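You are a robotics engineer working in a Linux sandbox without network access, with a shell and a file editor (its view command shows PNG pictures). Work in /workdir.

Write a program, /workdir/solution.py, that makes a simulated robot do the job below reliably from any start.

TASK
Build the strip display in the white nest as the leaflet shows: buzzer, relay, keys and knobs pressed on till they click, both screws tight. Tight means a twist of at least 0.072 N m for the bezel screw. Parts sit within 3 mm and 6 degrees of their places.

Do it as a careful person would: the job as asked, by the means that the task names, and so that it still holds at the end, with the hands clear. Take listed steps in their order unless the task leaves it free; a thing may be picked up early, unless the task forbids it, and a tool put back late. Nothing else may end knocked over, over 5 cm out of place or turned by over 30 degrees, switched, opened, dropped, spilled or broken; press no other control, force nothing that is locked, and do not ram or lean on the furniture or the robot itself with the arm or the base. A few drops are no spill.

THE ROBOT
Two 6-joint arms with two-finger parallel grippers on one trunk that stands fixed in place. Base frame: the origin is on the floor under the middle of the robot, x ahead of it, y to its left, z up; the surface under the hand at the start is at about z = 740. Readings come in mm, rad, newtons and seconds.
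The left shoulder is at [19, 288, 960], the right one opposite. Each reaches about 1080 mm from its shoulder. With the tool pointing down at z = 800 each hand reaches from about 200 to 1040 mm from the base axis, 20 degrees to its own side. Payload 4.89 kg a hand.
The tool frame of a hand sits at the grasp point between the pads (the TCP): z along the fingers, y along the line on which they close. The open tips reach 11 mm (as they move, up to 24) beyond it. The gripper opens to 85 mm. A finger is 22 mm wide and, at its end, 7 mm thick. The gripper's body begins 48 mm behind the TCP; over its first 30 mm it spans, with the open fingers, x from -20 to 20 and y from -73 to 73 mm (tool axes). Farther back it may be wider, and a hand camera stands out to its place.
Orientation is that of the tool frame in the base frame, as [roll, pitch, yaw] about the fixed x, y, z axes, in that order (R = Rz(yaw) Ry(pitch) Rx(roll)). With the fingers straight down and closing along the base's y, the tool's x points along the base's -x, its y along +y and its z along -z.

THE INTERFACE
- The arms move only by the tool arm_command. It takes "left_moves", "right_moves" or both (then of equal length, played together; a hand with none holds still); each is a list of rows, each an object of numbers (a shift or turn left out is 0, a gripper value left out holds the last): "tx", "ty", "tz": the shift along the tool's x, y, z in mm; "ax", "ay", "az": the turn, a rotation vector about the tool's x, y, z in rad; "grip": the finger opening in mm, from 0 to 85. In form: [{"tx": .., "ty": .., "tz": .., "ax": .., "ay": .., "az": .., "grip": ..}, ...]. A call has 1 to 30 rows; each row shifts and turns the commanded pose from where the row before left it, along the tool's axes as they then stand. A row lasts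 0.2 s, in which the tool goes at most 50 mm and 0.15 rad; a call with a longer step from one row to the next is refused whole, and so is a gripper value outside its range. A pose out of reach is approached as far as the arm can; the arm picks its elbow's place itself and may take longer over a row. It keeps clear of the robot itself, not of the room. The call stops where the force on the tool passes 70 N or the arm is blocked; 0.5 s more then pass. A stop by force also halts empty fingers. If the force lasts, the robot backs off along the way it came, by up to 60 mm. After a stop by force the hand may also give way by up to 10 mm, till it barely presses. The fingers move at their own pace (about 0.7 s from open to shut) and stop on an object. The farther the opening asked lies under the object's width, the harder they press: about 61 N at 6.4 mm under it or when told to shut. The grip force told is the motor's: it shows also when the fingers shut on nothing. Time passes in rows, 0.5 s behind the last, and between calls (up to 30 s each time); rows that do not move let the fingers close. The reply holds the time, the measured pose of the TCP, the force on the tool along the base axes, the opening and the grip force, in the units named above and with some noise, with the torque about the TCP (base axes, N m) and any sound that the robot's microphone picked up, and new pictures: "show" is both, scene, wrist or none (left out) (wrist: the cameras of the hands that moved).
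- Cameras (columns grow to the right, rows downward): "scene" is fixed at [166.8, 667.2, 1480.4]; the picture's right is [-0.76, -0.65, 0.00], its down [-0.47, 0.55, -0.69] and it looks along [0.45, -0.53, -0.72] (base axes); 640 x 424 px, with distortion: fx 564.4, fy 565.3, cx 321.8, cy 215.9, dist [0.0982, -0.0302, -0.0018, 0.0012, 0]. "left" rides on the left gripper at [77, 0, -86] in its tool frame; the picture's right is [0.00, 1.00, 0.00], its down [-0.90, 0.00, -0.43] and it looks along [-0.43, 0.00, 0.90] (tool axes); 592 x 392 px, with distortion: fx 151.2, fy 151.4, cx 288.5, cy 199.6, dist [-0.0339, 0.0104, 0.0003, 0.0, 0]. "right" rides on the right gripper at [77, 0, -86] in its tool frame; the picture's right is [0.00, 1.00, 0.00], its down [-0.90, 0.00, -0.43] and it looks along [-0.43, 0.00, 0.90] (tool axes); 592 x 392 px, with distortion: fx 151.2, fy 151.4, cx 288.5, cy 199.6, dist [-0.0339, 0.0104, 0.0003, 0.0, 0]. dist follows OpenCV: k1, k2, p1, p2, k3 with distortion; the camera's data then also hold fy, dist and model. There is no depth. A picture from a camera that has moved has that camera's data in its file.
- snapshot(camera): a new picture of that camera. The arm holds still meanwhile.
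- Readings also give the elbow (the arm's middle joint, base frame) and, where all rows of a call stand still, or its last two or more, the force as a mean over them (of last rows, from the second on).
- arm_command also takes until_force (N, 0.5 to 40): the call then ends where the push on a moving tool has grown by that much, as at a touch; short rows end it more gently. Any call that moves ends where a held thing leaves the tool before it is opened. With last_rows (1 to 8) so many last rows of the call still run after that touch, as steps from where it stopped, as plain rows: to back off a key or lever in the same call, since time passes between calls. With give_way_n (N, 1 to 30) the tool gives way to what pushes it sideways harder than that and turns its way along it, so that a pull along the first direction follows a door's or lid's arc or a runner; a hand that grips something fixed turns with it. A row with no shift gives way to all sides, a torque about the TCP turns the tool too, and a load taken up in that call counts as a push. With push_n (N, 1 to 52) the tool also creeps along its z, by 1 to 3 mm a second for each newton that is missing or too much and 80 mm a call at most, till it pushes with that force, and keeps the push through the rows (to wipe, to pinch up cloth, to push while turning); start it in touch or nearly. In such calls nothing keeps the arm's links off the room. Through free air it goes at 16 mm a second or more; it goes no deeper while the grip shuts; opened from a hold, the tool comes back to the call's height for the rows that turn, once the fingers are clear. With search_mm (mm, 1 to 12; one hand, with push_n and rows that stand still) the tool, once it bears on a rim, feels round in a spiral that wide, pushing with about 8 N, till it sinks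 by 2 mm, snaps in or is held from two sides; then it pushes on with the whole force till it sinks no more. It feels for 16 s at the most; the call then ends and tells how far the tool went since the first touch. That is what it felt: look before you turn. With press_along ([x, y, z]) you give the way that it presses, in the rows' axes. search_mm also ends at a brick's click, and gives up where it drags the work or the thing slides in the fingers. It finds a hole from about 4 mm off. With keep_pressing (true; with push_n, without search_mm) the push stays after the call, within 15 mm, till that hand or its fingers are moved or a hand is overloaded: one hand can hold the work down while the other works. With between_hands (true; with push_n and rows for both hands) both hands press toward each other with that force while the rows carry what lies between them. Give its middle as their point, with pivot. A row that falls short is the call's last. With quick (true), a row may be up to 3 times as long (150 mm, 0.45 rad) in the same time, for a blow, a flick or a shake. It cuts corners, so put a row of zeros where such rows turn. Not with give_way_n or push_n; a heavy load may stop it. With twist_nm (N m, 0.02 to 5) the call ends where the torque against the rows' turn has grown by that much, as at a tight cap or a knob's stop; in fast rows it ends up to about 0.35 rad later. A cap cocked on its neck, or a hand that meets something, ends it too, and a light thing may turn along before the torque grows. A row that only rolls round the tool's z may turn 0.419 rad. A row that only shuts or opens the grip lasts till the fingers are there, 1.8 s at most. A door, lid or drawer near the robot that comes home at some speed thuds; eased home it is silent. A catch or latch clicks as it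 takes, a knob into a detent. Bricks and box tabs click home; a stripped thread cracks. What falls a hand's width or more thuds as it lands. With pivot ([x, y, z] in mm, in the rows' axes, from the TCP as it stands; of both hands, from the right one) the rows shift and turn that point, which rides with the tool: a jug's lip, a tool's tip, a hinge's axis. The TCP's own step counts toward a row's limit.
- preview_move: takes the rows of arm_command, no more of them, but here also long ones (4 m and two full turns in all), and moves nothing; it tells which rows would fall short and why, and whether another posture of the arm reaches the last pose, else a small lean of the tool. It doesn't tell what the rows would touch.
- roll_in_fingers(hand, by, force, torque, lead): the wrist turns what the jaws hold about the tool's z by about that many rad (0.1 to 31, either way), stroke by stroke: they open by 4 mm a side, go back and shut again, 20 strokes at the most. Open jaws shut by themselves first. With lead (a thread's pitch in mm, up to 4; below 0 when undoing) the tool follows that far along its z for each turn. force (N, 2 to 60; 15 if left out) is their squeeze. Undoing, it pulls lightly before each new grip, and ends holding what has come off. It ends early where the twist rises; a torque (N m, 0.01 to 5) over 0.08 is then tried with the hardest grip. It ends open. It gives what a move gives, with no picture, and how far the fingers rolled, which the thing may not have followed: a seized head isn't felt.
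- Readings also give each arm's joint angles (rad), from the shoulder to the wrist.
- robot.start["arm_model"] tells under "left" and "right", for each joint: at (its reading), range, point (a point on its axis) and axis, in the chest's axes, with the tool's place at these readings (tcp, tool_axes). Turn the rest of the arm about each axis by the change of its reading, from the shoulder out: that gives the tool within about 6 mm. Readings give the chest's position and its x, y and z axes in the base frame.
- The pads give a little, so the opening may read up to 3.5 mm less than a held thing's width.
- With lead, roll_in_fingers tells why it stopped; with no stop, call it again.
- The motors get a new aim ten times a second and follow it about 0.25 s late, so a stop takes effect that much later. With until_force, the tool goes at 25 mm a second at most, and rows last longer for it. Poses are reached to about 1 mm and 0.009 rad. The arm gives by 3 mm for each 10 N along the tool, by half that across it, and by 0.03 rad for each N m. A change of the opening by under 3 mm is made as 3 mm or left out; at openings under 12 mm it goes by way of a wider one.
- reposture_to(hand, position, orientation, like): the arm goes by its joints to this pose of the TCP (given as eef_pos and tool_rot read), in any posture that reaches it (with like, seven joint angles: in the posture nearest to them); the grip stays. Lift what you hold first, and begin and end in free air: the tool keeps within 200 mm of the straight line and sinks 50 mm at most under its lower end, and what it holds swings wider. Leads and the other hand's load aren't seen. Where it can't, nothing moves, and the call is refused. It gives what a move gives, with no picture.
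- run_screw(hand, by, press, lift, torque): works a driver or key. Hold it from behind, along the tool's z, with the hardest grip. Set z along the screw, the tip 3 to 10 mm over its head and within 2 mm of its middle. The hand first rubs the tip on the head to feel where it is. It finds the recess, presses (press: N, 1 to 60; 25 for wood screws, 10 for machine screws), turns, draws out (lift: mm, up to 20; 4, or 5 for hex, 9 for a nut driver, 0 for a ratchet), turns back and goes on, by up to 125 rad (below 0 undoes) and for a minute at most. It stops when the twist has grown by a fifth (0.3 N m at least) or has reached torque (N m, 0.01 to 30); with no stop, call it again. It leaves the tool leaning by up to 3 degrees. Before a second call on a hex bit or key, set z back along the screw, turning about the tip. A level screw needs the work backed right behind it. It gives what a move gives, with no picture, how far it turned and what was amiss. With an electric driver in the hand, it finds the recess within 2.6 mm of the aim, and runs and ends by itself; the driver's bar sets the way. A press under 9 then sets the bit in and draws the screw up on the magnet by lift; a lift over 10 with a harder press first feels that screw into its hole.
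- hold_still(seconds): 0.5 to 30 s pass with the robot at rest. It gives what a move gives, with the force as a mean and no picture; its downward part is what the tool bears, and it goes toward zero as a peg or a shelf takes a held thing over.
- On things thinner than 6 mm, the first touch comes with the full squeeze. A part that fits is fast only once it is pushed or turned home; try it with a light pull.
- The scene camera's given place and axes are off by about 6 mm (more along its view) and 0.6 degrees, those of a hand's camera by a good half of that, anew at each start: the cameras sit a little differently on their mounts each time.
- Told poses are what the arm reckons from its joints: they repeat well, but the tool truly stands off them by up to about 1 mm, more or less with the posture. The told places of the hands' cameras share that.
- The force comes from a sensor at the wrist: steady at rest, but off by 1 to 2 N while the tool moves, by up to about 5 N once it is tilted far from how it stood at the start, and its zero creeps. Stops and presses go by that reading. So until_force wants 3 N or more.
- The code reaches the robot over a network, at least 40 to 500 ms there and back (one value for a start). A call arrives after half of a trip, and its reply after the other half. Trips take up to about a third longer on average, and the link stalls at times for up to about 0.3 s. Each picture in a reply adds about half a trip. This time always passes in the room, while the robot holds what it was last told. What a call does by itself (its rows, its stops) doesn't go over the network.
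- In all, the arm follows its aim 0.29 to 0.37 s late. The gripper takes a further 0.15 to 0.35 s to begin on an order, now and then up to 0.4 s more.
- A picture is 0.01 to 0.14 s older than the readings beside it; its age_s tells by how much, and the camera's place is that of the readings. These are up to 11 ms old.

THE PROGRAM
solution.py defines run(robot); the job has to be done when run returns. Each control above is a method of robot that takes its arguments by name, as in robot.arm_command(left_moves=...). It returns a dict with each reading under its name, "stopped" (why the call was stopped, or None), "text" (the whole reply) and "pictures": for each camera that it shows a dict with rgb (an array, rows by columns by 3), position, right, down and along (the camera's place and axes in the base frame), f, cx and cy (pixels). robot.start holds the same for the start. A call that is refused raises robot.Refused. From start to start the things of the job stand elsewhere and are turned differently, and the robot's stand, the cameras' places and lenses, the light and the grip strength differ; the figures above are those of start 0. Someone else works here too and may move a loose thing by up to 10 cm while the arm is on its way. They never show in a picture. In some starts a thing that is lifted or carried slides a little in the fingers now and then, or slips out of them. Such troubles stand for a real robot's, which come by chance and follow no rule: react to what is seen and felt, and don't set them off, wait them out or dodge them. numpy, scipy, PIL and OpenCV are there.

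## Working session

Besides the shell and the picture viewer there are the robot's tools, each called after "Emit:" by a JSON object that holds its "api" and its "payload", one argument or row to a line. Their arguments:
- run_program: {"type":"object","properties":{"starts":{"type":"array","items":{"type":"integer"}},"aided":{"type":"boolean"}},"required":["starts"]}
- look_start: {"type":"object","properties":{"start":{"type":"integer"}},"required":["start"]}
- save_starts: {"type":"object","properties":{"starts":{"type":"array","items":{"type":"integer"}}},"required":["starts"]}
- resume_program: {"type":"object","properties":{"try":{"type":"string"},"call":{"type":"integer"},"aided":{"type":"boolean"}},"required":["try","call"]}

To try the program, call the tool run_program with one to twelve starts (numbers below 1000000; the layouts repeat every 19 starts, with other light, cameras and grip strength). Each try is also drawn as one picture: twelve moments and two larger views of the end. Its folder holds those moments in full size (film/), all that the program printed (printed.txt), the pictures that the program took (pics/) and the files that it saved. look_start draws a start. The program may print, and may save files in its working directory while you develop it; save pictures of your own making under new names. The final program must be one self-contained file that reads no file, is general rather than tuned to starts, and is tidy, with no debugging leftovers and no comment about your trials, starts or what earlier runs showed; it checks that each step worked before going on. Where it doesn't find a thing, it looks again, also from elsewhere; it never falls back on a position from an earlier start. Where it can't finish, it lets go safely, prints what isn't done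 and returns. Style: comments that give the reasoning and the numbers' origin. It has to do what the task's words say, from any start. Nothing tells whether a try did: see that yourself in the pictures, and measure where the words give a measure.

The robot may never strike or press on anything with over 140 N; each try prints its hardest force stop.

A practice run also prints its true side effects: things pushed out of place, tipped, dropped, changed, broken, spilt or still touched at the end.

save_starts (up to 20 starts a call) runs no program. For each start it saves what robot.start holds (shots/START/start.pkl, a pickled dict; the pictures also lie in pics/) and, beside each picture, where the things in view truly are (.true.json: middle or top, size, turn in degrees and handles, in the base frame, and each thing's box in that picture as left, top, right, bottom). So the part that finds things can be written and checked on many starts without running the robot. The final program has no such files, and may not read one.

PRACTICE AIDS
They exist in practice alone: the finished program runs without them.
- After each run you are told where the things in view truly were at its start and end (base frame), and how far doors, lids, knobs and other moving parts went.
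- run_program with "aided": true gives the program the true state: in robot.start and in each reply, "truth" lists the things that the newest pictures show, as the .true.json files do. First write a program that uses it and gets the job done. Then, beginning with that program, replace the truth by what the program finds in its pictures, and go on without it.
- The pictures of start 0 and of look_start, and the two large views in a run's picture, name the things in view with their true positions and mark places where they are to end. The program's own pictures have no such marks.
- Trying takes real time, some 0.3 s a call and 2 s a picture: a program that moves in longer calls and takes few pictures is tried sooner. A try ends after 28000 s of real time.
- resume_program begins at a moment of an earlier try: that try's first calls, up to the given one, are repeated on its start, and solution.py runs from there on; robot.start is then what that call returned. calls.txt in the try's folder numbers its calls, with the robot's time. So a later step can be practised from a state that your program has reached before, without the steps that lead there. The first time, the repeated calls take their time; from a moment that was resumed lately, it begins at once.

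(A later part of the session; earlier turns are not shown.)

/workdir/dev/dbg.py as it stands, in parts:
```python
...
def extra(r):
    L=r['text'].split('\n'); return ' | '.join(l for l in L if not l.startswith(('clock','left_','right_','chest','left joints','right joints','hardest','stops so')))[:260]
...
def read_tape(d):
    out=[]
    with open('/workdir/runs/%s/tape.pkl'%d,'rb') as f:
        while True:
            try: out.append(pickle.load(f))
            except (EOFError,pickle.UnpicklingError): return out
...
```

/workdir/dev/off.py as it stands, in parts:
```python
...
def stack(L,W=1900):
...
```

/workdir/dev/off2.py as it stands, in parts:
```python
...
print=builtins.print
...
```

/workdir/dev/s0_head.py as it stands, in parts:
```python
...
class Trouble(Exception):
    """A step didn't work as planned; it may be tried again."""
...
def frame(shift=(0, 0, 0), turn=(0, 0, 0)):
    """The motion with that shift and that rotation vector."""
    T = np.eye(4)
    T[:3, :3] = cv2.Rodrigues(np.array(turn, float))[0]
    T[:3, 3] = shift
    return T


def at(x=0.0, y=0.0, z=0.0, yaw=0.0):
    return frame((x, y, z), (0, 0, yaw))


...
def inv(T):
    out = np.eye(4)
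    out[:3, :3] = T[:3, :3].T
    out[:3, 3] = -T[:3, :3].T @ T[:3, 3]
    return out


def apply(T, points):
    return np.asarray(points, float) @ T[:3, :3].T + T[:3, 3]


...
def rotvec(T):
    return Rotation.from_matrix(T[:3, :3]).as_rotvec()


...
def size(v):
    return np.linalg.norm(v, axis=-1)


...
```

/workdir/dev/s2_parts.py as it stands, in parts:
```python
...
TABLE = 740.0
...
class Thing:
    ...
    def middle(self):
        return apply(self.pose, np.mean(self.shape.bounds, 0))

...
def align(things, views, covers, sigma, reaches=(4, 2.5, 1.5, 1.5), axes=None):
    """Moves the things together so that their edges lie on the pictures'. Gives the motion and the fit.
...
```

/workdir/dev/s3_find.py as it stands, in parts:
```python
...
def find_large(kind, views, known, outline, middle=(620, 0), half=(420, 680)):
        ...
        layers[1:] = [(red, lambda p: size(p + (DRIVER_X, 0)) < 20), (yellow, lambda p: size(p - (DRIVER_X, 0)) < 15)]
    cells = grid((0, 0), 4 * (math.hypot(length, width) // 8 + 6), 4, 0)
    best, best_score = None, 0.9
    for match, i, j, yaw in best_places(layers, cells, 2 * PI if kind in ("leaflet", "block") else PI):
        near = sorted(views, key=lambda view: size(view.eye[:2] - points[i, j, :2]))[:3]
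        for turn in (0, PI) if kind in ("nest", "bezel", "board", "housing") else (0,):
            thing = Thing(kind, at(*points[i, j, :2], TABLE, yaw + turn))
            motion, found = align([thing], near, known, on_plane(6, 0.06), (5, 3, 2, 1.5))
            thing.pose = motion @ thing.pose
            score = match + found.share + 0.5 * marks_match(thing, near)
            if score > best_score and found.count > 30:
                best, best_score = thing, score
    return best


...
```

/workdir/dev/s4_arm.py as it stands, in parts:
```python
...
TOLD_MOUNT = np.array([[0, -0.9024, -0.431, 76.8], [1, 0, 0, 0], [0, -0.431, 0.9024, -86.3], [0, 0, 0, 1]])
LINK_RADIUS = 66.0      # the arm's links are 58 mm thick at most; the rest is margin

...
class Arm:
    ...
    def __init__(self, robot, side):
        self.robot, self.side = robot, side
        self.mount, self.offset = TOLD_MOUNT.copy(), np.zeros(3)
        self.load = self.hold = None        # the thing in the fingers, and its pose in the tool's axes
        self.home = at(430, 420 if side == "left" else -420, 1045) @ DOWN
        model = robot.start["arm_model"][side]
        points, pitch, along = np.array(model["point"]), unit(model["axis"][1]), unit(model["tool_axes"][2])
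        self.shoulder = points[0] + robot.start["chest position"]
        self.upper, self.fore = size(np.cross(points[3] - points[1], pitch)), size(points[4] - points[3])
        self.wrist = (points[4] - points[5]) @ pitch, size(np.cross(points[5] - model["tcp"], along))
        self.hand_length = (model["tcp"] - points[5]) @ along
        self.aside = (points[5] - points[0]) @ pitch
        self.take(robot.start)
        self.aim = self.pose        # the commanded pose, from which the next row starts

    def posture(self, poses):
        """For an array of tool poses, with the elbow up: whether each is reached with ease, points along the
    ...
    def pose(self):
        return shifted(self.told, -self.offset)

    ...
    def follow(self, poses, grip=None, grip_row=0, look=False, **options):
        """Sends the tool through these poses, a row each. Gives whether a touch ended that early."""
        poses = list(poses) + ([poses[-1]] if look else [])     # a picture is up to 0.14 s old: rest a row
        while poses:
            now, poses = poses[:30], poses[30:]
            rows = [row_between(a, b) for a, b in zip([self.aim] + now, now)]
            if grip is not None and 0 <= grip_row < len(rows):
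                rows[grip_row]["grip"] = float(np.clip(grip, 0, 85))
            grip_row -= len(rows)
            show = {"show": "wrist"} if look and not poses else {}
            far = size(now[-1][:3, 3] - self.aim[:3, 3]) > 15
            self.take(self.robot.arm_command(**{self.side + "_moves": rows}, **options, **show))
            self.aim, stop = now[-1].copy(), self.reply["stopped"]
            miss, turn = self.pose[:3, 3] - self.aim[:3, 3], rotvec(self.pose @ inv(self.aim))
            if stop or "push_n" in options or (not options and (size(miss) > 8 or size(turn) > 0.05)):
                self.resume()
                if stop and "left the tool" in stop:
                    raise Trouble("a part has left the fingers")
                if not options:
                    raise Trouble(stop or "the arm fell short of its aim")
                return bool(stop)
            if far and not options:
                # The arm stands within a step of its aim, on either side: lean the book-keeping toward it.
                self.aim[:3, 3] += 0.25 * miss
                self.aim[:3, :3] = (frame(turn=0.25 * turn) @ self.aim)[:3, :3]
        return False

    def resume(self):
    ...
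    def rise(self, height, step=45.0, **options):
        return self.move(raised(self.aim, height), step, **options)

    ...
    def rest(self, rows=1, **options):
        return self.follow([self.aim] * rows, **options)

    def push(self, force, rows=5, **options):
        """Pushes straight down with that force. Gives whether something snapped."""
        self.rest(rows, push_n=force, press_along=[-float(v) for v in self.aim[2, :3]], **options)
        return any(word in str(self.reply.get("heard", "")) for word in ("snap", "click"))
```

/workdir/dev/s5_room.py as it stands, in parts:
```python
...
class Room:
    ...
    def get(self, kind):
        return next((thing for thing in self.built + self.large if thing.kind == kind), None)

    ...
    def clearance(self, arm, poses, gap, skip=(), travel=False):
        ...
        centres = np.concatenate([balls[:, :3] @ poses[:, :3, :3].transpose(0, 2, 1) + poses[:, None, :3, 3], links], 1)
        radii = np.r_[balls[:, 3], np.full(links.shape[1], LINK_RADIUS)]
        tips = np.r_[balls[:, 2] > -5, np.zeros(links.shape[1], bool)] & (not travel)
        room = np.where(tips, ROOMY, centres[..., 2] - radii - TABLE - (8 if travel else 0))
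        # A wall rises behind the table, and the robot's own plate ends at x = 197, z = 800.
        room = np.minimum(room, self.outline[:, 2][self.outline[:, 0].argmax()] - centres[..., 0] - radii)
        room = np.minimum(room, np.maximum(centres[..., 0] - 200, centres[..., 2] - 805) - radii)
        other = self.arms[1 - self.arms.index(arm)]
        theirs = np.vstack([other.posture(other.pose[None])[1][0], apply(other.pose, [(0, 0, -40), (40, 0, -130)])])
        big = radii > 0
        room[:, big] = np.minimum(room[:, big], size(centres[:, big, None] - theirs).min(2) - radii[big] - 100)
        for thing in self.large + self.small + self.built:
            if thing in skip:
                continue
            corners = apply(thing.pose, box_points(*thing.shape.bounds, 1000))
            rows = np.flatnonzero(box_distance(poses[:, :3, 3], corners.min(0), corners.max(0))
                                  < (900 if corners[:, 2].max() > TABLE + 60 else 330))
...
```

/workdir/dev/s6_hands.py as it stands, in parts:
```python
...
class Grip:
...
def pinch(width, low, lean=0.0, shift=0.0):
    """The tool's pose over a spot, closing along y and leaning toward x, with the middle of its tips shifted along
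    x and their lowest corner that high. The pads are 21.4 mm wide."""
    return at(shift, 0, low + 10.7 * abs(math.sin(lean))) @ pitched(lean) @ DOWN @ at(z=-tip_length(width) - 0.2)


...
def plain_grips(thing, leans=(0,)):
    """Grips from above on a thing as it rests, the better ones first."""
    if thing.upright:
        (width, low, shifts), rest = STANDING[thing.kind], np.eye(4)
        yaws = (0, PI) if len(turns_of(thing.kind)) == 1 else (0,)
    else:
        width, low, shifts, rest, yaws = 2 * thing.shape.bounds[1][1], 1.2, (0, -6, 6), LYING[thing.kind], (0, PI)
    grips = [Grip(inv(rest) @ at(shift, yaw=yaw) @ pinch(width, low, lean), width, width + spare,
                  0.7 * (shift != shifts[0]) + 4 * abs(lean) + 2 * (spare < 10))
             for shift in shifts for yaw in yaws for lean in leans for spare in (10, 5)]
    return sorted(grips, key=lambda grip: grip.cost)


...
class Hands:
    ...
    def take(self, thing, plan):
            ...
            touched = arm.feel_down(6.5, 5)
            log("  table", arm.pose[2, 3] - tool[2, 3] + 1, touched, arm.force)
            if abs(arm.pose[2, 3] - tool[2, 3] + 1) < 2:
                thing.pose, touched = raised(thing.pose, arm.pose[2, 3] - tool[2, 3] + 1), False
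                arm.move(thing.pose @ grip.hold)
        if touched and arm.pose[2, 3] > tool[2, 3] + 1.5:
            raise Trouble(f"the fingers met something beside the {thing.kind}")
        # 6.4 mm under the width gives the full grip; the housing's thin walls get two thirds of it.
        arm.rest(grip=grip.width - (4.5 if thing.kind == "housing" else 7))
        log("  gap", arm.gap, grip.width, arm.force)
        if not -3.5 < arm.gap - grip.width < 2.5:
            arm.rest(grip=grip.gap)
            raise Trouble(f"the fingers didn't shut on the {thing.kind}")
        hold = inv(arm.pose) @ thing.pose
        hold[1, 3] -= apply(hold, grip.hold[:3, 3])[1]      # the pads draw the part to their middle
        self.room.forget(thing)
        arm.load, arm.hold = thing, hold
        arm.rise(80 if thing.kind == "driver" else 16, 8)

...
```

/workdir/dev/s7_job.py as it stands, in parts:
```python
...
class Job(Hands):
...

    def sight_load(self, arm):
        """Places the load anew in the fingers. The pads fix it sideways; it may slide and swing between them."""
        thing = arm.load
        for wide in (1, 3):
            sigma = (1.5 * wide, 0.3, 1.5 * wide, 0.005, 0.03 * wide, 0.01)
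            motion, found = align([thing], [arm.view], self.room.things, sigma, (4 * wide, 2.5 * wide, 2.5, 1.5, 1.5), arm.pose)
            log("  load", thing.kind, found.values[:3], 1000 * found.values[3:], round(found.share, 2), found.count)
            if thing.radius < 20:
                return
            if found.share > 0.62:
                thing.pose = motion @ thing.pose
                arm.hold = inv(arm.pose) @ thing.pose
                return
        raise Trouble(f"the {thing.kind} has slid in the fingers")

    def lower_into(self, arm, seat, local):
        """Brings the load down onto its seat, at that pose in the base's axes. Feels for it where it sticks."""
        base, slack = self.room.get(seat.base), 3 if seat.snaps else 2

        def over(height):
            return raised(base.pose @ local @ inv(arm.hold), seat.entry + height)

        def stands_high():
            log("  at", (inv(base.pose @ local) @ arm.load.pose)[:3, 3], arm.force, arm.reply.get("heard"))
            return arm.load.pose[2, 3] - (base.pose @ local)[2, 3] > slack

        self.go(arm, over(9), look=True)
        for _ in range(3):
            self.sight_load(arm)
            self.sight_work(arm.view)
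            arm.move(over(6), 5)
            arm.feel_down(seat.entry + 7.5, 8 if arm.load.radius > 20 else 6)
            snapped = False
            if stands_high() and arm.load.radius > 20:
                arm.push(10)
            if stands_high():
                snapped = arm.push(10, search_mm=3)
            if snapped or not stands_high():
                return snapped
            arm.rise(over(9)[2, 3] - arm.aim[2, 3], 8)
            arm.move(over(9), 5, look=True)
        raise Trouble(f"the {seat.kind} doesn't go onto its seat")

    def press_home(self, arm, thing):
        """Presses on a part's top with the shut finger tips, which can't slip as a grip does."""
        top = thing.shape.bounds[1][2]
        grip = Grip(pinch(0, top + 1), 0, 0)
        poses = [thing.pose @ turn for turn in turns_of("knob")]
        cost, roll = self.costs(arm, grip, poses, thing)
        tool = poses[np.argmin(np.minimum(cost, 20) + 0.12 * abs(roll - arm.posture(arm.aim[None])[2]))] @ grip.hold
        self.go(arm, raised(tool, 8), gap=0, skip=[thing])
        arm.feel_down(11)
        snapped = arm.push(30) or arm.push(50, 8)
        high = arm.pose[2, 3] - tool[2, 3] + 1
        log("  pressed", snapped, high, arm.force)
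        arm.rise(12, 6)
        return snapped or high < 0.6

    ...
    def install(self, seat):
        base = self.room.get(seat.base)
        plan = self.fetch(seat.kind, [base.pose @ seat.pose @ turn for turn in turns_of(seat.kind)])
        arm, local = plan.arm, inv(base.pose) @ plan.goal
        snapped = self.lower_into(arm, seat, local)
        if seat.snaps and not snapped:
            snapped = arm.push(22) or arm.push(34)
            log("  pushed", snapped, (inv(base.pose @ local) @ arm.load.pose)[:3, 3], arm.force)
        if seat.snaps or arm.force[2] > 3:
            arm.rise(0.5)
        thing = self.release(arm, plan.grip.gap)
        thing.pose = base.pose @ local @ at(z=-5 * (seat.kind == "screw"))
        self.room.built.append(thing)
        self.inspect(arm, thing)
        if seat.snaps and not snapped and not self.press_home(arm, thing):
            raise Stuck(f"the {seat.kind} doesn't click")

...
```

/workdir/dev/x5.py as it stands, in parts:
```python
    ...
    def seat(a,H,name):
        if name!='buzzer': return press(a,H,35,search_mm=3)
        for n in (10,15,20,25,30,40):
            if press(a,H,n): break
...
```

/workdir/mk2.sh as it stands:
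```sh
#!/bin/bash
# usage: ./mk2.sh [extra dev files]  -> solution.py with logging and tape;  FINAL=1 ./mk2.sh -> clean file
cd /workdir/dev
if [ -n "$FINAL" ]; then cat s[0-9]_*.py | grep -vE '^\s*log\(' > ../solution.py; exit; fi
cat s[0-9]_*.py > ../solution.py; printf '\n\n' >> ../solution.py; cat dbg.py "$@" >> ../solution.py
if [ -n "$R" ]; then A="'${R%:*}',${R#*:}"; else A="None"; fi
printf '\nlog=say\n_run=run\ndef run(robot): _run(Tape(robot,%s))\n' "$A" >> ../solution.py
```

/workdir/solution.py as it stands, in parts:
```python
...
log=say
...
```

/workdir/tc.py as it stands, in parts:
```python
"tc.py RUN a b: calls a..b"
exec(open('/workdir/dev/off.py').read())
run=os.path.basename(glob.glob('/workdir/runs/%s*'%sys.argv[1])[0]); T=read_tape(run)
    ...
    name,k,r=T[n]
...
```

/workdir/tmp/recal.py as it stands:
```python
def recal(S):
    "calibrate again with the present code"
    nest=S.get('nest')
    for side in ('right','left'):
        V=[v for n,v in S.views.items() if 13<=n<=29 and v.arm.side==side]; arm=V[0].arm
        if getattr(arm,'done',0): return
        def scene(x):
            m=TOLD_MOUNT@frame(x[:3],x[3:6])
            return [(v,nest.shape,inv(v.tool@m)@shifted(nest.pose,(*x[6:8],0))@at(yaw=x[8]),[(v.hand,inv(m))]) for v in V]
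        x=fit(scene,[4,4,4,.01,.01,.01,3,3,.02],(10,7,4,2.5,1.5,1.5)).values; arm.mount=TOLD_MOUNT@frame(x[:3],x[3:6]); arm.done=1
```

```bash
cd /workdir && python3 - <<'E'
def sub(p,*pairs):
    s=open(p).read()
    for a,b in pairs:
        assert s.count(a)==1,(p,a,s.count(a)); s=s.replace(a,b)
    open(p,'w').write(s)
open('sub.py','w').write('''def sub(p,*pairs):
    p='/workdir/dev/'+p; s=open(p).read()
    for a,b in pairs:
        assert s.count(a)==1,(p,a,s.count(a)); s=s.replace(a,b)
    open(p,'w').write(s)
def cut(p,a,b,new):
    "replace from a up to (not including) b"
    p='/workdir/dev/'+p; s=open(p).read(); assert s.count(a)==1,(a,s.count(a)); i=s.index(a); j=s.index(b,i+1) if b else len(s)
    open(p,'w').write(s[:i]+new+s[j:])
''')
E
python3 - <<'E'
import sys; sys.path.insert(0,'/workdir')
from sub import *
sub('s3_find.py',("            thing.pose = motion @ thing.pose\n            score","            thing.pose = motion @ thing.pose\n            thing.pose[2, 3] = TABLE\n            score"))
sub('s4_arm.py',
("LINK_RADIUS = 66.0 ","STIFFNESS = 2.05        # N for each mm that the aim lies beyond a touch, as measured\nLINK_RADIUS = 66.0 "),
('''        return any(word in str(self.reply.get("heard", "")) for word in ("snap", "click"))
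''','''        snapped = any(word in str(self.reply.get("heard", "")) for word in ("snap", "click"))
        if not self.reply["stopped"]:
            self.aim[2, 3] -= max(self.force[2] - idle, 0) / STIFFNESS      # the push lasts
            self.sure = False
        return snapped

    def ease_off(self):
        """Takes a lasting push away."""
        if self.pose[2, 3] - self.aim[2, 3] > 1:
            self.rise(self.pose[2, 3] - self.aim[2, 3], 4, until_force=40)
'''),
('''        self.rest(rows, push_n=force,''','''        idle = self.force[2] - STIFFNESS * max(self.pose[2, 3] - self.aim[2, 3], 0)
        self.rest(rows, push_n=force,'''),
('''            if far and not options:
                # The arm stands within a step of its aim, on either side: lean the book-keeping toward it.
                self.aim[:3, 3] += 0.25 * miss
                self.aim[:3, :3] = (frame(turn=0.25 * turn) @ self.aim)[:3, :3]
''','''            if far and not options:
                # The arm stands within a step of its aim, on either side: lean the book-keeping toward it.
                self.aim[:3, 3] += (0.25 if self.sure else 1) * miss
                self.aim[:3, :3] = (frame(turn=0.25 * turn) @ self.aim)[:3, :3]
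                self.sure = True
'''),
("size(miss) > 8 or","size(miss) > 12 or"),
("        self.aim = self.pose        # the commanded pose, from which the next row starts\n","        self.aim = self.pose        # the commanded pose, from which the next row starts\n        self.sure = True            # of that; a push changes it by an amount that isn't told\n"),
)
sub('s4_arm.py',("            self.rise(self.pose[2, 3] - self.aim[2, 3], 4, until_force=40)\n","            self.rise(self.pose[2, 3] - self.aim[2, 3], 5)\n"),
("            far = size(now[-1][:3, 3] - self.aim[:3, 3]) > 15\n","            far = size(now[-1][:3, 3] - self.aim[:3, 3]) > 15 and now[-1][2, 3] > self.pose[2, 3] + 1 - 1000 * self.sure\n"))
sub('s4_arm.py',(" and now[-1][2, 3] > self.pose[2, 3] + 1 - 1000 * self.sure\n","\n"),
("            far = size(now[-1][:3, 3] - self.aim[:3, 3]) > 15\n","            far = size(now[-1][:3, 3] - self.pose[:3, 3]) > 15\n"))
sub('s5_room.py',("other.posture(other.pose[None])[1][0], apply(other.pose, ","other.posture(other.home[None])[1][0], apply(other.home, "))
sub('s6_hands.py',
("    grips = [Grip(inv(rest) @ at(shift, yaw=yaw) @ pinch(width, low, lean), width, width + spare,",
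 "    # Leaning tips reach deepest at one corner, so that corner is brought to 3 mm from the part's middle.\n    grips = [Grip(inv(rest) @ at(shift, yaw=yaw) @ pinch(width, low, lean, np.sign(lean) * (3 - 10.7 * math.cos(lean))),\n                  width, width + spare,"),
("for shift in shifts for yaw in yaws for lean in leans for spare in (10, 5)]","for lean in leans for shift in shifts[:1 if lean else None] for yaw in yaws for spare in (10, 5)]"),
('''        arm.rest(grip=grip.width - (4.5 if thing.kind == "housing" else 7))''','''        arm.rest(grip=grip.width - (5.5 if thing.kind == "housing" else 7), look=True)'''),
('''        arm.load, arm.hold = thing, hold
''','''        arm.load, arm.hold, arm.first_view = thing, hold, arm.view
        thing.pose = arm.pose @ hold
        self.sight_load(arm, True)
'''))
cut('s7_job.py','    def sight_load','    def lower_into','''    def sight_load(self, arm, first=False):
        """Places the load anew in the fingers. The pads fix it sideways; it may slide and swing between them."""
        thing = arm.load
        for wide in (1, 3):
            sigma = (1.5 * wide, 0.3, 1.5 * wide, 0.005, 0.03 * wide, 0.01)
            motion, found = align([thing], [arm.view], self.room.things, sigma, (4 * wide, 2.5 * wide, 2.5, 1.5, 1.5), arm.pose)
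            log("  load", thing.kind, found.values[:3], 1000 * found.values[3:], round(found.share, 2), found.count)
            if thing.radius < 20 or first:
                return
            if found.share > 0.62:
                thing.pose = motion @ thing.pose
                arm.hold = inv(arm.pose) @ thing.pose
                return
        raise Trouble(f"the {thing.kind} has slid in the fingers")

''')
sub('s7_job.py',('''        if seat.snaps or arm.force[2] > 3:
            arm.rise(0.5)
''','''        arm.ease_off()
'''),
('''            arm.rise(over(9)[2, 3] - arm.aim[2, 3], 8)
''','''            arm.rise(over(9)[2, 3] - arm.aim[2, 3], 8)
'''),
('''        arm.rise(12, 6)
        return snapped''','''        arm.ease_off()
        arm.rise(16, 6)
        return snapped'''))
E
./mk2.sh
```

```text
(no output)
```

Emit:
{"api": "run_program", "payload": {
  "starts": [1,3,6,13]
}}

```text
start 1: the program ran to its end; ended at 599 s after 221 calls; force stops 1, the hardest at 72 N; side effects: none; picture: runs/027_start1/film.png
truly, at the start (base frame, mm): rear housing middle [796.0, 333.0, 755.0], turned -161.0 degrees; circuit board middle [546.0, 419.0, 757.0], turned -83.0 degrees; orange spacer middle [627.0, 247.0, 745.0], turned -172.0 degrees; orange spacer middle [458.0, 225.0, 745.0], turned -101.0 degrees; orange spacer middle [338.0, 369.0, 745.0], turned 95.0 degrees; orange spacer middle [480.0, 111.0, 745.0], turned -110.0 degrees; screen module middle [504.0, -218.0, 744.0], turned 100.0 degrees; front bezel middle [392.0, 279.0, 752.0], turned -90.0 degrees; round buzzer middle [411.0, -6.0, 745.0], turned 0.0 degrees; yellow relay middle [615.0, 34.0, 745.0], turned 133.0 degrees; red key cap middle [332.0, 445.0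, 745.0], turned 73.0 degrees; blue key cap middle [416.0, -305.0, 745.0], turned 16.0 degrees; white key cap middle [454.0, 312.0, 745.0], turned -114.0 degrees; bezel screw middle [361.0, 101.0, 743.0], turned 179.0 degrees; bezel screw middle [464.0, -122.0, 743.0], turned -26.0 degrees; silver knob middle [343.0, -32.0, 747.0], turned -14.0 degrees
truly, at the end (base frame, mm): rear housing middle [535.0, 106.0, 767.0], turned -90.0 degrees; circuit board middle [536.0, 100.0, 778.0], turned -90.0 degrees; orange spacer middle [627.0, 247.0, 745.0], turned -172.0 degrees; orange spacer middle [458.0, 225.0, 745.0], turned -101.0 degrees; orange spacer middle [338.0, 369.0, 745.0], turned 95.0 degrees; orange spacer middle [480.0, 111.0, 745.0], turned -110.0 degrees; screen module middle [504.0, -218.0, 744.0], turned 100.0 degrees; front bezel middle [392.0, 279.0, 752.0], turned -90.0 degrees; round buzzer middle [536.0, 152.0, 769.0], turned -68.0 degrees; yellow relay middle [536.0, 127.0, 768.0], turned 89.0 degrees; red key cap middle [548.0, 50.0, 777.0], turned -135.0 degrees; blue key cap middle [524.0, 50.0, 777.0], turned -148.0 degrees; white key cap middle [536.0, 33.0, 777.0], turned 102.0 degrees; bezel screw middle [361.0, 101.0, 743.0], turned 179.0 degrees; bezel screw middle [464.0, -122.0, 743.0], turned -26.0 degrees; silver knob middle [343.0, -32.0, 747.0], turned -14.0 degrees
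#67 Again, since stopped in row 2 (left hand): the force on the tool passed its limit at 72 N (the readings are from after the stop); 
#130 Again, since the arm fell short of its aim.
#136 Again, since the arm fell short of its aim.
#142 Again, since the arm fell short of its aim.
#219 Stopped, since the spacer can't be gripped where it is. Not done: the spacer at -70, -15 mm from the strip's middle, and the 10 st

start 3: the program crashed; ended at 758 s after 287 calls; force stops 0; side effects: display bezel is still touched; picture: runs/027_start3/film.png
truly, at the start (base frame, mm): rear housing middle [751.0, 226.0, 755.0], turned -169.0 degrees; circuit board middle [571.0, 199.0, 757.0], turned -97.0 degrees; orange spacer middle [491.0, 29.0, 745.0], turned 100.0 degrees; orange spacer middle [399.0, -167.0, 745.0], turned -153.0 degrees; orange spacer middle [409.0, -220.0, 745.0], turned -27.0 degrees; orange spacer middle [570.0, -284.0, 745.0], turned 54.0 degrees; screen module middle [481.0, -504.0, 744.0], turned -11.0 degrees; front bezel middle [419.0, 46.0, 752.0], turned 83.0 degrees; round buzzer middle [650.0, 149.0, 745.0], turned -162.0 degrees; yellow relay middle [502.0, -167.0, 745.0], turned -115.0 degrees; red key cap middle [397.0, -396.0, 745.0], turned -8.0 degrees; blue key cap middle [698.0, -47.0, 745.0], turned 83.0 degrees; white key cap middle [467.0, -277.0, 745.0], turned 128.0 degrees; bezel screw middle [516.0, -282.0, 743.0], turned -114.0 degrees; bezel screw middle [492.0, -216.0, 743.0], turned 98.0 degrees; silver knob middle [670.0, 36.0, 747.0], turned -110.0 degrees
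truly, at the end (base frame, mm): rear housing middle [585.0, -93.0, 767.0], turned -90.0 degrees; circuit board middle [584.0, -99.0, 778.0], turned -90.0 degrees; orange spacer middle [570.0, -29.0, 768.0], turned 85.0 degrees; orange spacer middle [599.0, -29.0, 768.0], turned -157.0 degrees; orange spacer middle [569.0, -131.0, 768.0], turned 23.0 degrees; screen module middle [585.0, -80.0, 778.0], turned 90.0 degrees; front bezel middle [462.0, 239.0, 752.0], turned 90.0 degrees; round buzzer middle [584.0, -47.0, 768.0], turned -177.0 degrees; yellow relay middle [584.0, -72.0, 768.0], turned -90.0 degrees; red key cap middle [596.0, -149.0, 777.0], turned -138.0 degrees; blue key cap middle [572.0, -149.0, 777.0], turned -135.0 degrees; white key cap middle [584.0, -166.0, 777.0], turned -106.0 degrees; bezel screw middle [516.0, -282.0, 743.0], turned -114.0 degrees; bezel screw middle [492.0, -216.0, 743.0], turned 98.0 degrees; silver knob middle [670.0, 36.0, 747.0], turned -110.0 degrees; silver knob middle [400.0, -289.0, 747.0], turned -165.0 degrees
#237 Again, since the work doesn't show as it should.
#248 Again, since the work doesn't show as it should.
#259 Again, since the work doesn't show as it should.
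#270 Again, since the work doesn't show as it should.
#273 Again, since something lies in the way.
#276 Again, since something lies in the way.
#280 Again, since something lies in the way.
#283 Again, since something lies in the way.
#283 Stopped, since it went wrong five times. Not done: the bezel at 0, 0 mm from the strip's middle, and the 5 steps after it.
Traceback (most recent call last):
  File "solution.py", line 1800, in run
    job.attempt(*steps[0][1:])
    ~~~~~~~~~~~^^^^^^^^^^^^^^^
  File "solution.py", line 1790, in attempt
    raise Stuck("it went wrong five times")
<run_path>.Stuck: it went wrong five times

During handling of the above exception, another exception occurred:

Traceback (most recent call last):
  File "solution.py", line 1873, in run
    def run(robot): _run(Tape(robot,None))
                    ~~~~^^^^^^^^^^^^^^^^^^
  File "solution.py", line 1805, in run
    job.let_go()
    ~~~~~~~~~~^^
  File "solution.py", line 1780, in let_go
    self.set_down(arm, goals[np.argmin(self.costs(arm, grip, goals, thing)[0])], grip.gap)
    ~~~~~~~~~~~~~^^^^^^^^^^^^^^^^^^^^^^^^^^^^^^^^^^^^^^^^^^^^^^^^^^^^^^^^^^^^^^^^^^^^^^^^^
  File "solution.py", line 1423, in set_down
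    raise Trouble("something lies in the way")
<run_path>.Trouble: something lies in the way

start 6: the program crashed; ended at 276 s after 109 calls; force stops 0; side effects: display key red is still touched; picture: runs/027_start6/film.png
truly, at the start (base frame, mm): rear housing middle [594.0, 161.0, 755.0], turned -92.0 degrees; circuit board middle [492.0, 186.0, 757.0], turned -106.0 degrees; orange spacer middle [408.0, -5.0, 745.0], turned -1.0 degrees; orange spacer middle [397.0, -154.0, 745.0], turned -140.0 degrees; orange spacer middle [546.0, -269.0, 745.0], turned 98.0 degrees; orange spacer middle [593.0, -85.0, 745.0], turned -80.0 degrees; screen module middle [483.0, -409.0, 744.0], turned 3.0 degrees; front bezel middle [343.0, 198.0, 752.0], turned 101.0 degrees; round buzzer middle [382.0, -227.0, 745.0], turned 59.0 degrees; yellow relay middle [578.0, -188.0, 745.0], turned -19.0 degrees; red key cap middle [629.0, -265.0, 745.0], turned -5.0 degrees; blue key cap middle [631.0, -202.0, 745.0], turned 177.0 degrees; white key cap middle [359.0, -49.0, 745.0], turned -106.0 degrees; bezel screw middle [561.0, -44.0, 743.0], turned 166.0 degrees; bezel screw middle [344.0, -187.0, 743.0], turned 142.0 degrees; silver knob middle [296.0, -45.0, 747.0], turned 64.0 degrees
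truly, at the end (base frame, mm): rear housing middle [486.0, -93.0, 767.0], turned -90.0 degrees; circuit board middle [486.0, -99.0, 778.0], turned -90.0 degrees; orange spacer middle [408.0, -5.0, 745.0], turned -1.0 degrees; orange spacer middle [397.0, -154.0, 745.0], turned -140.0 degrees; orange spacer middle [546.0, -269.0, 745.0], turned 98.0 degrees; orange spacer middle [593.0, -85.0, 745.0], turned -80.0 degrees; screen module middle [483.0, -409.0, 744.0], turned 3.0 degrees; front bezel middle [343.0, 198.0, 752.0], turned 101.0 degrees; round buzzer middle [486.0, -47.0, 768.0], turned 73.0 degrees; yellow relay middle [486.0, -72.0, 768.0], turned -90.0 degrees; red key cap middle [396.0, -246.0, 863.0], turned 93.0 degrees; blue key cap middle [631.0, -202.0, 745.0], turned 177.0 degrees; white key cap middle [359.0, -49.0, 745.0], turned -106.0 degrees; bezel screw middle [561.0, -44.0, 743.0], turned 166.0 degrees; bezel screw middle [344.0, -187.0, 743.0], turned 142.0 degrees; silver knob middle [396.0, -108.0, 747.0], turned 66.0 degrees
#93 Again, since the arm fell short of its aim.
#95 Again, since the arm fell short of its aim.
#97 Again, since the arm fell short of its aim.
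#99 Again, since the arm fell short of its aim.
#101 Again, since the arm fell short of its aim.
#103 Again, since the arm fell short of its aim.
#105 Again, since the arm fell short of its aim.
#107 Again, since the arm fell short of its aim.
#107 Stopped, since it went wrong five times. Not done: the red key at 50, 12 mm from the strip's middle, and the 13 steps after it.
Traceback (most recent call last):
  File "solution.py", line 1800, in run
    job.attempt(*steps[0][1:])
    ~~~~~~~~~~~^^^^^^^^^^^^^^^
  File "solution.py", line 1790, in attempt
    raise Stuck("it went wrong five times")
<run_path>.Stuck: it went wrong five times

During handling of the above exception, another exception occurred:

Traceback (most recent call last):
  File "solution.py", line 1873, in run
    def run(robot): _run(Tape(robot,None))
                    ~~~~^^^^^^^^^^^^^^^^^^
  File "solution.py", line 1805, in run
    job.let_go()
    ~~~~~~~~~~^^
  File "solution.py", line 1780, in let_go
    self.set_down(arm, goals[np.argmin(self.costs(arm, grip, goals, thing)[0])], grip.gap)
    ~~~~~~~~~~~~~^^^^^^^^^^^^^^^^^^^^^^^^^^^^^^^^^^^^^^^^^^^^^^^^^^^^^^^^^^^^^^^^^^^^^^^^^
  File "solution.py", line 1418, in set_down
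    self.go(arm, raised(goal @ inv(arm.hold), 10))
    ~~~~~~~^^^^^^^^^^^^^^^^^^^^^^^^^^^^^^^^^^^^^^^
  File "solution.py", line 1242, in go
    return arm.follow(up + across + down, gap, len(up), look)
           ~~~~~~~~~~^^^^^^^^^^^^^^^^^^^^^^^^^^^^^^^^^^^^^^^^
  File "solution.py", line 959, in follow
    raise Trouble(stop or "the arm fell short of its aim")
<run_path>.Trouble: the arm fell short of its aim

start 13: the program crashed; ended at 215 s after 73 calls; force stops 0; side effects: none; picture: runs/027_start13/film.png
truly, at the start (base frame, mm): rear housing middle [542.0, 277.0, 755.0], turned -67.0 degrees; circuit board middle [429.0, 357.0, 757.0], turned -88.0 degrees; orange spacer middle [586.0, 21.0, 745.0], turned 29.0 degrees; orange spacer middle [537.0, -106.0, 745.0], turned 68.0 degrees; orange spacer middle [244.0, 382.0, 745.0], turned 121.0 degrees; orange spacer middle [327.0, -58.0, 745.0], turned -69.0 degrees; screen module middle [311.0, -358.0, 744.0], turned -15.0 degrees; front bezel middle [304.0, 313.0, 752.0], turned -93.0 degrees; round buzzer middle [244.0, 228.0, 745.0], turned 18.0 degrees; yellow relay middle [247.0, 48.0, 745.0], turned 104.0 degrees; red key cap middle [375.0, -255.0, 745.0], turned -29.0 degrees; blue key cap middle [498.0, -15.0, 745.0], turned 140.0 degrees; white key cap middle [349.0, 120.0, 745.0], turned 148.0 degrees; bezel screw middle [280.0, -32.0, 743.0], turned -160.0 degrees; bezel screw middle [241.0, -276.0, 743.0], turned -67.0 degrees; silver knob middle [549.0, -38.0, 747.0], turned 138.0 degrees
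truly, at the end (base frame, mm): rear housing middle [435.0, 6.0, 767.0], turned -90.0 degrees; circuit board middle [435.0, 0.0, 778.0], turned -90.0 degrees; orange spacer middle [586.0, 21.0, 745.0], turned 29.0 degrees; orange spacer middle [537.0, -106.0, 745.0], turned 68.0 degrees; orange spacer middle [244.0, 382.0, 745.0], turned 121.0 degrees; orange spacer middle [327.0, -58.0, 745.0], turned -69.0 degrees; front bezel middle [304.0, 313.0, 752.0], turned -93.0 degrees; round buzzer middle [244.0, 228.0, 745.0], turned 18.0 degrees; yellow relay middle [247.0, 48.0, 745.0], turned 104.0 degrees; blue key cap middle [498.0, -15.0, 745.0], turned 140.0 degrees; white key cap middle [349.0, 120.0, 745.0], turned 148.0 degrees; bezel screw middle [280.0, -32.0, 743.0], turned -160.0 degrees; silver knob middle [549.0, -38.0, 747.0], turned 138.0 degrees; silver knob middle [505.0, 35.0, 747.0], turned -123.0 degrees
#58 Again, since the arm fell short of its aim.
#60 Again, since the arm fell short of its aim.
#62 Again, since the arm fell short of its aim.
#64 Again, since the arm fell short of its aim.
#66 Again, since the arm fell short of its aim.
#68 Again, since the arm fell short of its aim.
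#70 Again, since the arm fell short of its aim.
#72 Again, since the arm fell short of its aim.
#72 Stopped, since it went wrong five times. Not done: the buzzer at -52, 0 mm from the strip's middle, and the 15 steps after it.
Traceback (most recent call last):
  File "solution.py", line 1800, in run
    job.attempt(*steps[0][1:])
    ~~~~~~~~~~~^^^^^^^^^^^^^^^
  File "solution.py", line 1790, in attempt
    raise Stuck("it went wrong five times")
<run_path>.Stuck: it went wrong five times

During handling of the above exception, another exception occurred:

Traceback (most recent call last):
  File "solution.py", line 1873, in run
    def run(robot): _run(Tape(robot,None))
                    ~~~~^^^^^^^^^^^^^^^^^^
  File "solution.py", line 1805, in run
    job.let_go()
    ~~~~~~~~~~^^
  File "solution.py", line 1775, in let_go
    arm.rise(20, 10)
    ~~~~~~~~^^^^^^^^
  File "solution.py", line 978, in rise
    return self.move(raised(self.aim, height), step, **options)
           ~~~~~~~~~^^^^^^^^^^^^^^^^^^^^^^^^^^^^^^^^^^^^^^^^^^^
  File "solution.py", line 975, in move
    return self.follow(poses_between(self.aim, goal, step), **options)
           ~~~~~~~~~~~^^^^^^^^^^^^^^^^^^^^^^^^^^^^^^^^^^^^^^^^^^^^^^^^
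  File "solution.py", line 959, in follow
    raise Trouble(stop or "the arm fell short of its aim")
<run_path>.Trouble: the arm fell short of its aim
```

```bash
cd /workdir && cat > tmp/short.py <<'E'
"the calls that fell short"
exec(open('/workdir/dev/off2.py').read())
def P(r,s): return frame(r[s+'_eef_pos'],Rotation.from_euler('xyz',r[s+'_tool_rot']).as_rotvec())
for a in sys.argv[1:]:
    run,n=a.split(':'); n=int(n); T=read_tape(run); name,k,r=T[n]; s='left' if 'left_moves' in k else 'right'; A=P(T[n-1][2],s); A0=A.copy()
    for w in k.get(s+'_moves',[]): A=A@frame([w[a] for a in ('tx','ty','tz')],[w[a] for a in ('ax','ay','az')])
    B=P(r,s); print(a,s,len(k[s+'_moves']),'from',A0[:3,3],A0[:3,2],'asked',A[:3,3],A[:3,2],A[:3,0],'\n  miss',B[:3,3]-A[:3,3],1000*rotvec(B@inv(A)),'q',r[s+'_joint angles'],extra(r)[-200:])
E
python3 tmp/short.py 027_start1:67 027_start1:130 027_start1:136 027_start6:93 027_start6:95 027_start13:58 027_start13:60; ./lg 027_start1 60 70;  ./lg 027_start1 120 131; ./lg 027_start1 205 221
```

```text
027_start1:67 left 4 from [535.3 150.9 785.7] [ 0.   -0.01 -1.  ] asked [535.25 150.89 801.02] [ 0.   -0.01 -1.  ] [-0.01 -1.    0.01] 
  miss [  0.55  -0.69 -13.12] [0. 0. 0.] q [0.265, 0.463, 0.0, 2.023, 2.491, 1.564, 1.826] heard: pop | stopped in row 2 (left hand): the force on the tool passed its limit at 72 N (the readings are from after the stop); the commanded pose is now the measured one
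027_start1:130 left 25 from [ 559.3  209.4 1044.6] [ 0. -0. -1.] asked [ 401.24 -311.41  784.63] [ 0.79  0.23 -0.57] [0.55 0.16 0.82] 
  miss [19.06 70.71 34.27] [-320.     40.24  238.47] q [1.127, 0.895, 0.0, 1.403, 2.47, 2.388, -1.422] left hand out of reach, approached as far as the arm can: row 20 (row 20: the arm would meet the other arm; short by 26.0 mm and 0.14 rad)
027_start1:136 left 25 from [ 559.8  210.  1044.5] [-0. -0. -1.] asked [ 395.42 -311.01  784.95] [ 0.79  0.21 -0.57] [0.55 0.15 0.82] 
  miss [23.48 73.71 35.15] [-330.95   46.98  255.06] q [1.126, 0.883, 0.0, 1.426, 2.498, 2.379, -1.429] left hand out of reach, approached as far as the arm can: row 20 (row 20: the arm would meet the other arm; short by 27.0 mm and 0.14 rad)
027_start6:93 left 10 from [ 615.2 -263.6  780.7] [ 0.72 -0.05 -0.7 ] asked [ 347.02 -261.24  775.3 ] [ 0.72  0.01 -0.7 ] [0.7  0.01 0.72] 
  miss [72.98 -0.46 24.  ] [ -6.38  -0.98 -26.01] q [1.112, 0.922, 0.0, 1.489, 2.855, 2.26, -2.206] left hand out of reach, approached as far as the arm can: row 7 (row 7: the arm would meet the other arm; short by 28.0 mm and 0.0 rad)
027_start6:95 left 4 from [ 420.  -261.   819.5] [ 0.72 -0.01 -0.7 ] asked [ 366.95 -239.86  775.85] [ 0.72  0.01 -0.7 ] [0.7  0.   0.72] 
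  miss [ 47.25 -19.54  42.05] [ -5.41  -2.53 -20.33] q [1.117, 0.883, 0.0, 1.506, 2.829, 2.264, -2.199] left hand out of reach, approached as far as the arm can: row 1 (row 1: the arm would meet the other arm; short by 24.0 mm and 0.017 rad)
027_start13:58 right 13 from [270.1 275.3 792.3] [-0. -0. -1.] asked [243.16 226.8  784.75] [-0. -0. -1.] [-1. -0.  0.] 
  miss [ 5.24  9.9  29.05] [  2.33  -2.1  202.87] q [1.094, 0.658, 0.0, 1.573, 2.232, 1.571, 0.888] right hand out of reach, approached as far as the arm can: row 9 (row 9: the arm would meet the other arm; short by 4.0 mm and 0.07 rad)
027_start13:60 right 11 from [298.2 239.8 793.7] [-0. -0. -1.] asked [244.05 227.62 785.69] [-0. -0. -1.] [-0.97  0.26  0.  ] 
  miss [26.55  5.98 29.81] [  2.64  -1.44 229.41] q [1.063, 0.663, 0.0, 1.559, 2.222, 1.573, 1.093] right hand out of reach, approached as far as the arm can: row 5 (row 5: the arm would meet the other arm; short by 13.0 mm and 0.105 rad)
#60 gap 13.6 14 [-0.1 0. 0.8]
#60 load buzzer [-2.07 -0.03 3.57] [ 0.01 -15.83 0. ] 0.78 40
#62 load buzzer [-1.98 -0.14 3.27] [ 0.28 -15.5 0.01] 0.68 40
#62 work [-0.05 -0.13 0.31] 0.91 478
#64 at [-0.08 -0.34 1.3 ] [0.4 0. 1.1] None
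#64 at [-0.08 -0.34 1.3 ] [0.4 0. 1.1] None
#64 at [-0.08 -0.34 1.3 ] [0.4 0. 1.1] None
#66 pushed True [-0.38 -0.67 -3.4 ] [-8.5 3.4 32.5]
#67 Again, since stopped in row 2 (left hand): the force on the tool passed its limit at 72 N (the readings are from after the sto
#70 down buzzer [ 0.02 0.19 -2.9 ] [-0.2 -0.1 0.8]
#121 at [0.29 0.14 1.41] [-0.2 -0.3 1.7] None
#121 at [0.29 0.14 1.41] [-0.2 -0.3 1.7] None
#121 at [0.29 0.14 1.41] [-0.2 -0.3 1.7] None
#122 pushed True [0.07 0.19 0.21] [-5.2 2.7 21.7]
#125 work [-0.15 0.37 0.39] 0.88 647
#125 inspect red key [-0.26 -0.04 0.09] [ 6.55 0.71 -0.01] 0.88 40
#125 STEP the blue key at 50, -12 mm from the strip's middle 310.1
#126 find blue key (([ 427.67, -300.85, 745.5 ]), ([-0.96, -0.27, 0. ])) 0.96
#128 bore 0.55 96.98650737410401
#128 plan blue key ('left', 0.0, (2.6))
#130 Again, since the arm fell short of its aim.
#206 find white key (([640.86, 79.17, 740. ]), ([0., 0., 1.])) 0.84
#206 plan white key ('left', 0.7, (3.9))
#207 take white key [-0.28 -0.16] 0.75
#210 gap 10.8 11 [0. 0.2 0.5]
#210 load white key [-0.03 -0.27 1.41] [ 0.32 -60.82 0.06] 0.77 35
#212 load white key [-0.66 -0.23 0.09] [ 0.28 52.06 -0.05] 0.77 35
#212 work [-0.11 0.18 -0.37] 0.9 406
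#214 at [0.46 0.06 1.8 ] [-0.4 -0.3 1. ] None
#214 at [0.46 0.06 1.8 ] [-0.4 -0.3 1. ] None
#214 at [0.46 0.06 1.8 ] [-0.4 -0.3 1. ] None
#215 pushed True [0.39 0.13 0.71] [-4.8 2.9 21.6]
#218 work [-0.07 0.12 -0. ] 0.93 385
#218 inspect white key [-0.07 -0.05 -0.12] [-9.25 -0.04 0. ] 0.79 39
#218 STEP the spacer at -70, -15 mm from the strip's middle 590.1
#219 find spacer (([471.62, 106.68, 746. ]), ([ 0.88, 0.47, -0. ])) 0.61
#219 plan spacer None
#219 plan spacer None
#219 Stopped, since the spacer can't be gripped where it is. Not done: the spacer at -70, -15 mm from the strip's middle, and the 
```

```bash
cd /workdir && python3 tc.py 027_start1 64 68 200 | sed -E "s/, 'press_along': \[[^]]*\]//" | cut -c1-330; grep -h "pushed\|pressed" runs/027*/log.txt | cut -c1-90; ./lg 027_start3 228 240; ./lg 027_start3 270 274
```

```text
64 190s r  11 [24.0] {'show': 'wrist'} [263.5, 228.1, 815.3] gap 23.6 0.1 F [-0.6, -1.0, 0.2] right hand out of reach, approached as far as the arm can: row 4 (row 4: the arm would meet the other arm; short by 20.0 mm and 0.0 rad)
65 192s r  9 [85.0] {'show': 'wrist'} [299.9, 228.6, 795.0] gap 85.1 0.1 F [-0.4, -0.8, 0.0] 
66 196s r  11 [24.0] {'show': 'wrist'} [263.8, 228.3, 815.1] gap 24.3 0.1 F [-0.2, -0.7, 0.3] right hand out of reach, approached as far as the arm can: row 4 (row 4: the arm would meet the other arm; short by 20.0 mm and 0.0 rad)
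67 198s r  9 [85.0] {'show': 'wrist'} [299.4, 228.6, 795.1] gap 84.7 0.1 F [0.0, -1.1, 0.8] 
68 202s r  11 [24.0] {'show': 'wrist'} [264.0, 228.0, 815.3] gap 23.6 0.1 F [0.1, -1.2, -0.2] right hand out of reach, approached as far as the arm can: row 4 (row 4: the arm would meet the other arm; short by 20.0 mm and 0.0 rad)
#66   pushed True [-0.38 -0.67 -3.4 ] [-8.5  3.4 32.5]
#82   pushed True [ 0.66 -0.17 -3.29] [-8.   3.6 34.1]
#96   pushed True [0.51 0.36 0.01] [-6.8  2.7 32.5]
#122   pushed True [0.07 0.19 0.21] [-5.2  2.7 21.7]
#215   pushed True [0.39 0.13 0.71] [-4.8  2.9 21.6]
#64   pushed True [ 0.19 -0.71 -0.1 ] [-5.   4.3 22.2]
#77   pushed True [-0.21 -0.11  0.21] [-3.7  2.6 21.4]
#141   pushed True [ 0.24 -0.21  0.63] [-4.8 -1.8 21.3]
#167   pushed True [ 0.16 -0.33  0.4 ] [-5.3 -1.7 21.5]
#64   pushed True [0.17 0.09 0.1 ] [-5.5  4.5 21.6]
#79   pushed True [-0.75  1.34 -0.88] [-7.3  6.2 30.9]
#229 inspect screen [ 0.09 -0.01 0.53] [11.57 2.49 -0.65] 1.0 316
#229 STEP the bezel at 0, 0 mm from the strip's middle 590.8
#230 find bezel [-0.98 -0.78] 0.99
#230 plan bezel ('right', 0.0, (3.1))
#231 take bezel [-0.11 0.38] 0.98
#234 gap 58.0 58 [0.5 0.5 0.3]
#234 load bezel [-0.3 -0.31 0.3 ] [-4.71 2.25 0.59] 0.97 397
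#237 load bezel [-0.1 -0.23 0.77] [-3.08 3.13 0.06] 0.91 398
#237 work [0. 0. 0.] 0.0 0
#237 Again, since the work doesn't show as it should.
#240 down bezel [0.35 0.17 4.03] [ 0.9 -0.1 0. ]
#270 load bezel [ 0.4 -0.22 0.67] [-2.08 1.28 -0.46] 0.94 399
#270 work [0. 0. 0.] 0.0 0
#270 Again, since the work doesn't show as it should.
#273 down bezel [-0.09 -0.29 6.03] [ 0.4 -0.4 -0.5]
#273 Again, since something lies in the way.
```

```bash
cd /workdir && python3 - <<'E'
exec(open('/workdir/dev/off2.py').read())
L=[cv2.resize(cv2.imread('shots/%d/pics/000_scene.png'%s),None,fx=.74,fy=.74,interpolation=cv2.INTER_AREA) for s in (0,1,2,3,4,5,6,7,9,10,11,12)]
cv2.imwrite('tmp/o.png',stack(L))
E
```

```text
(no output)
```

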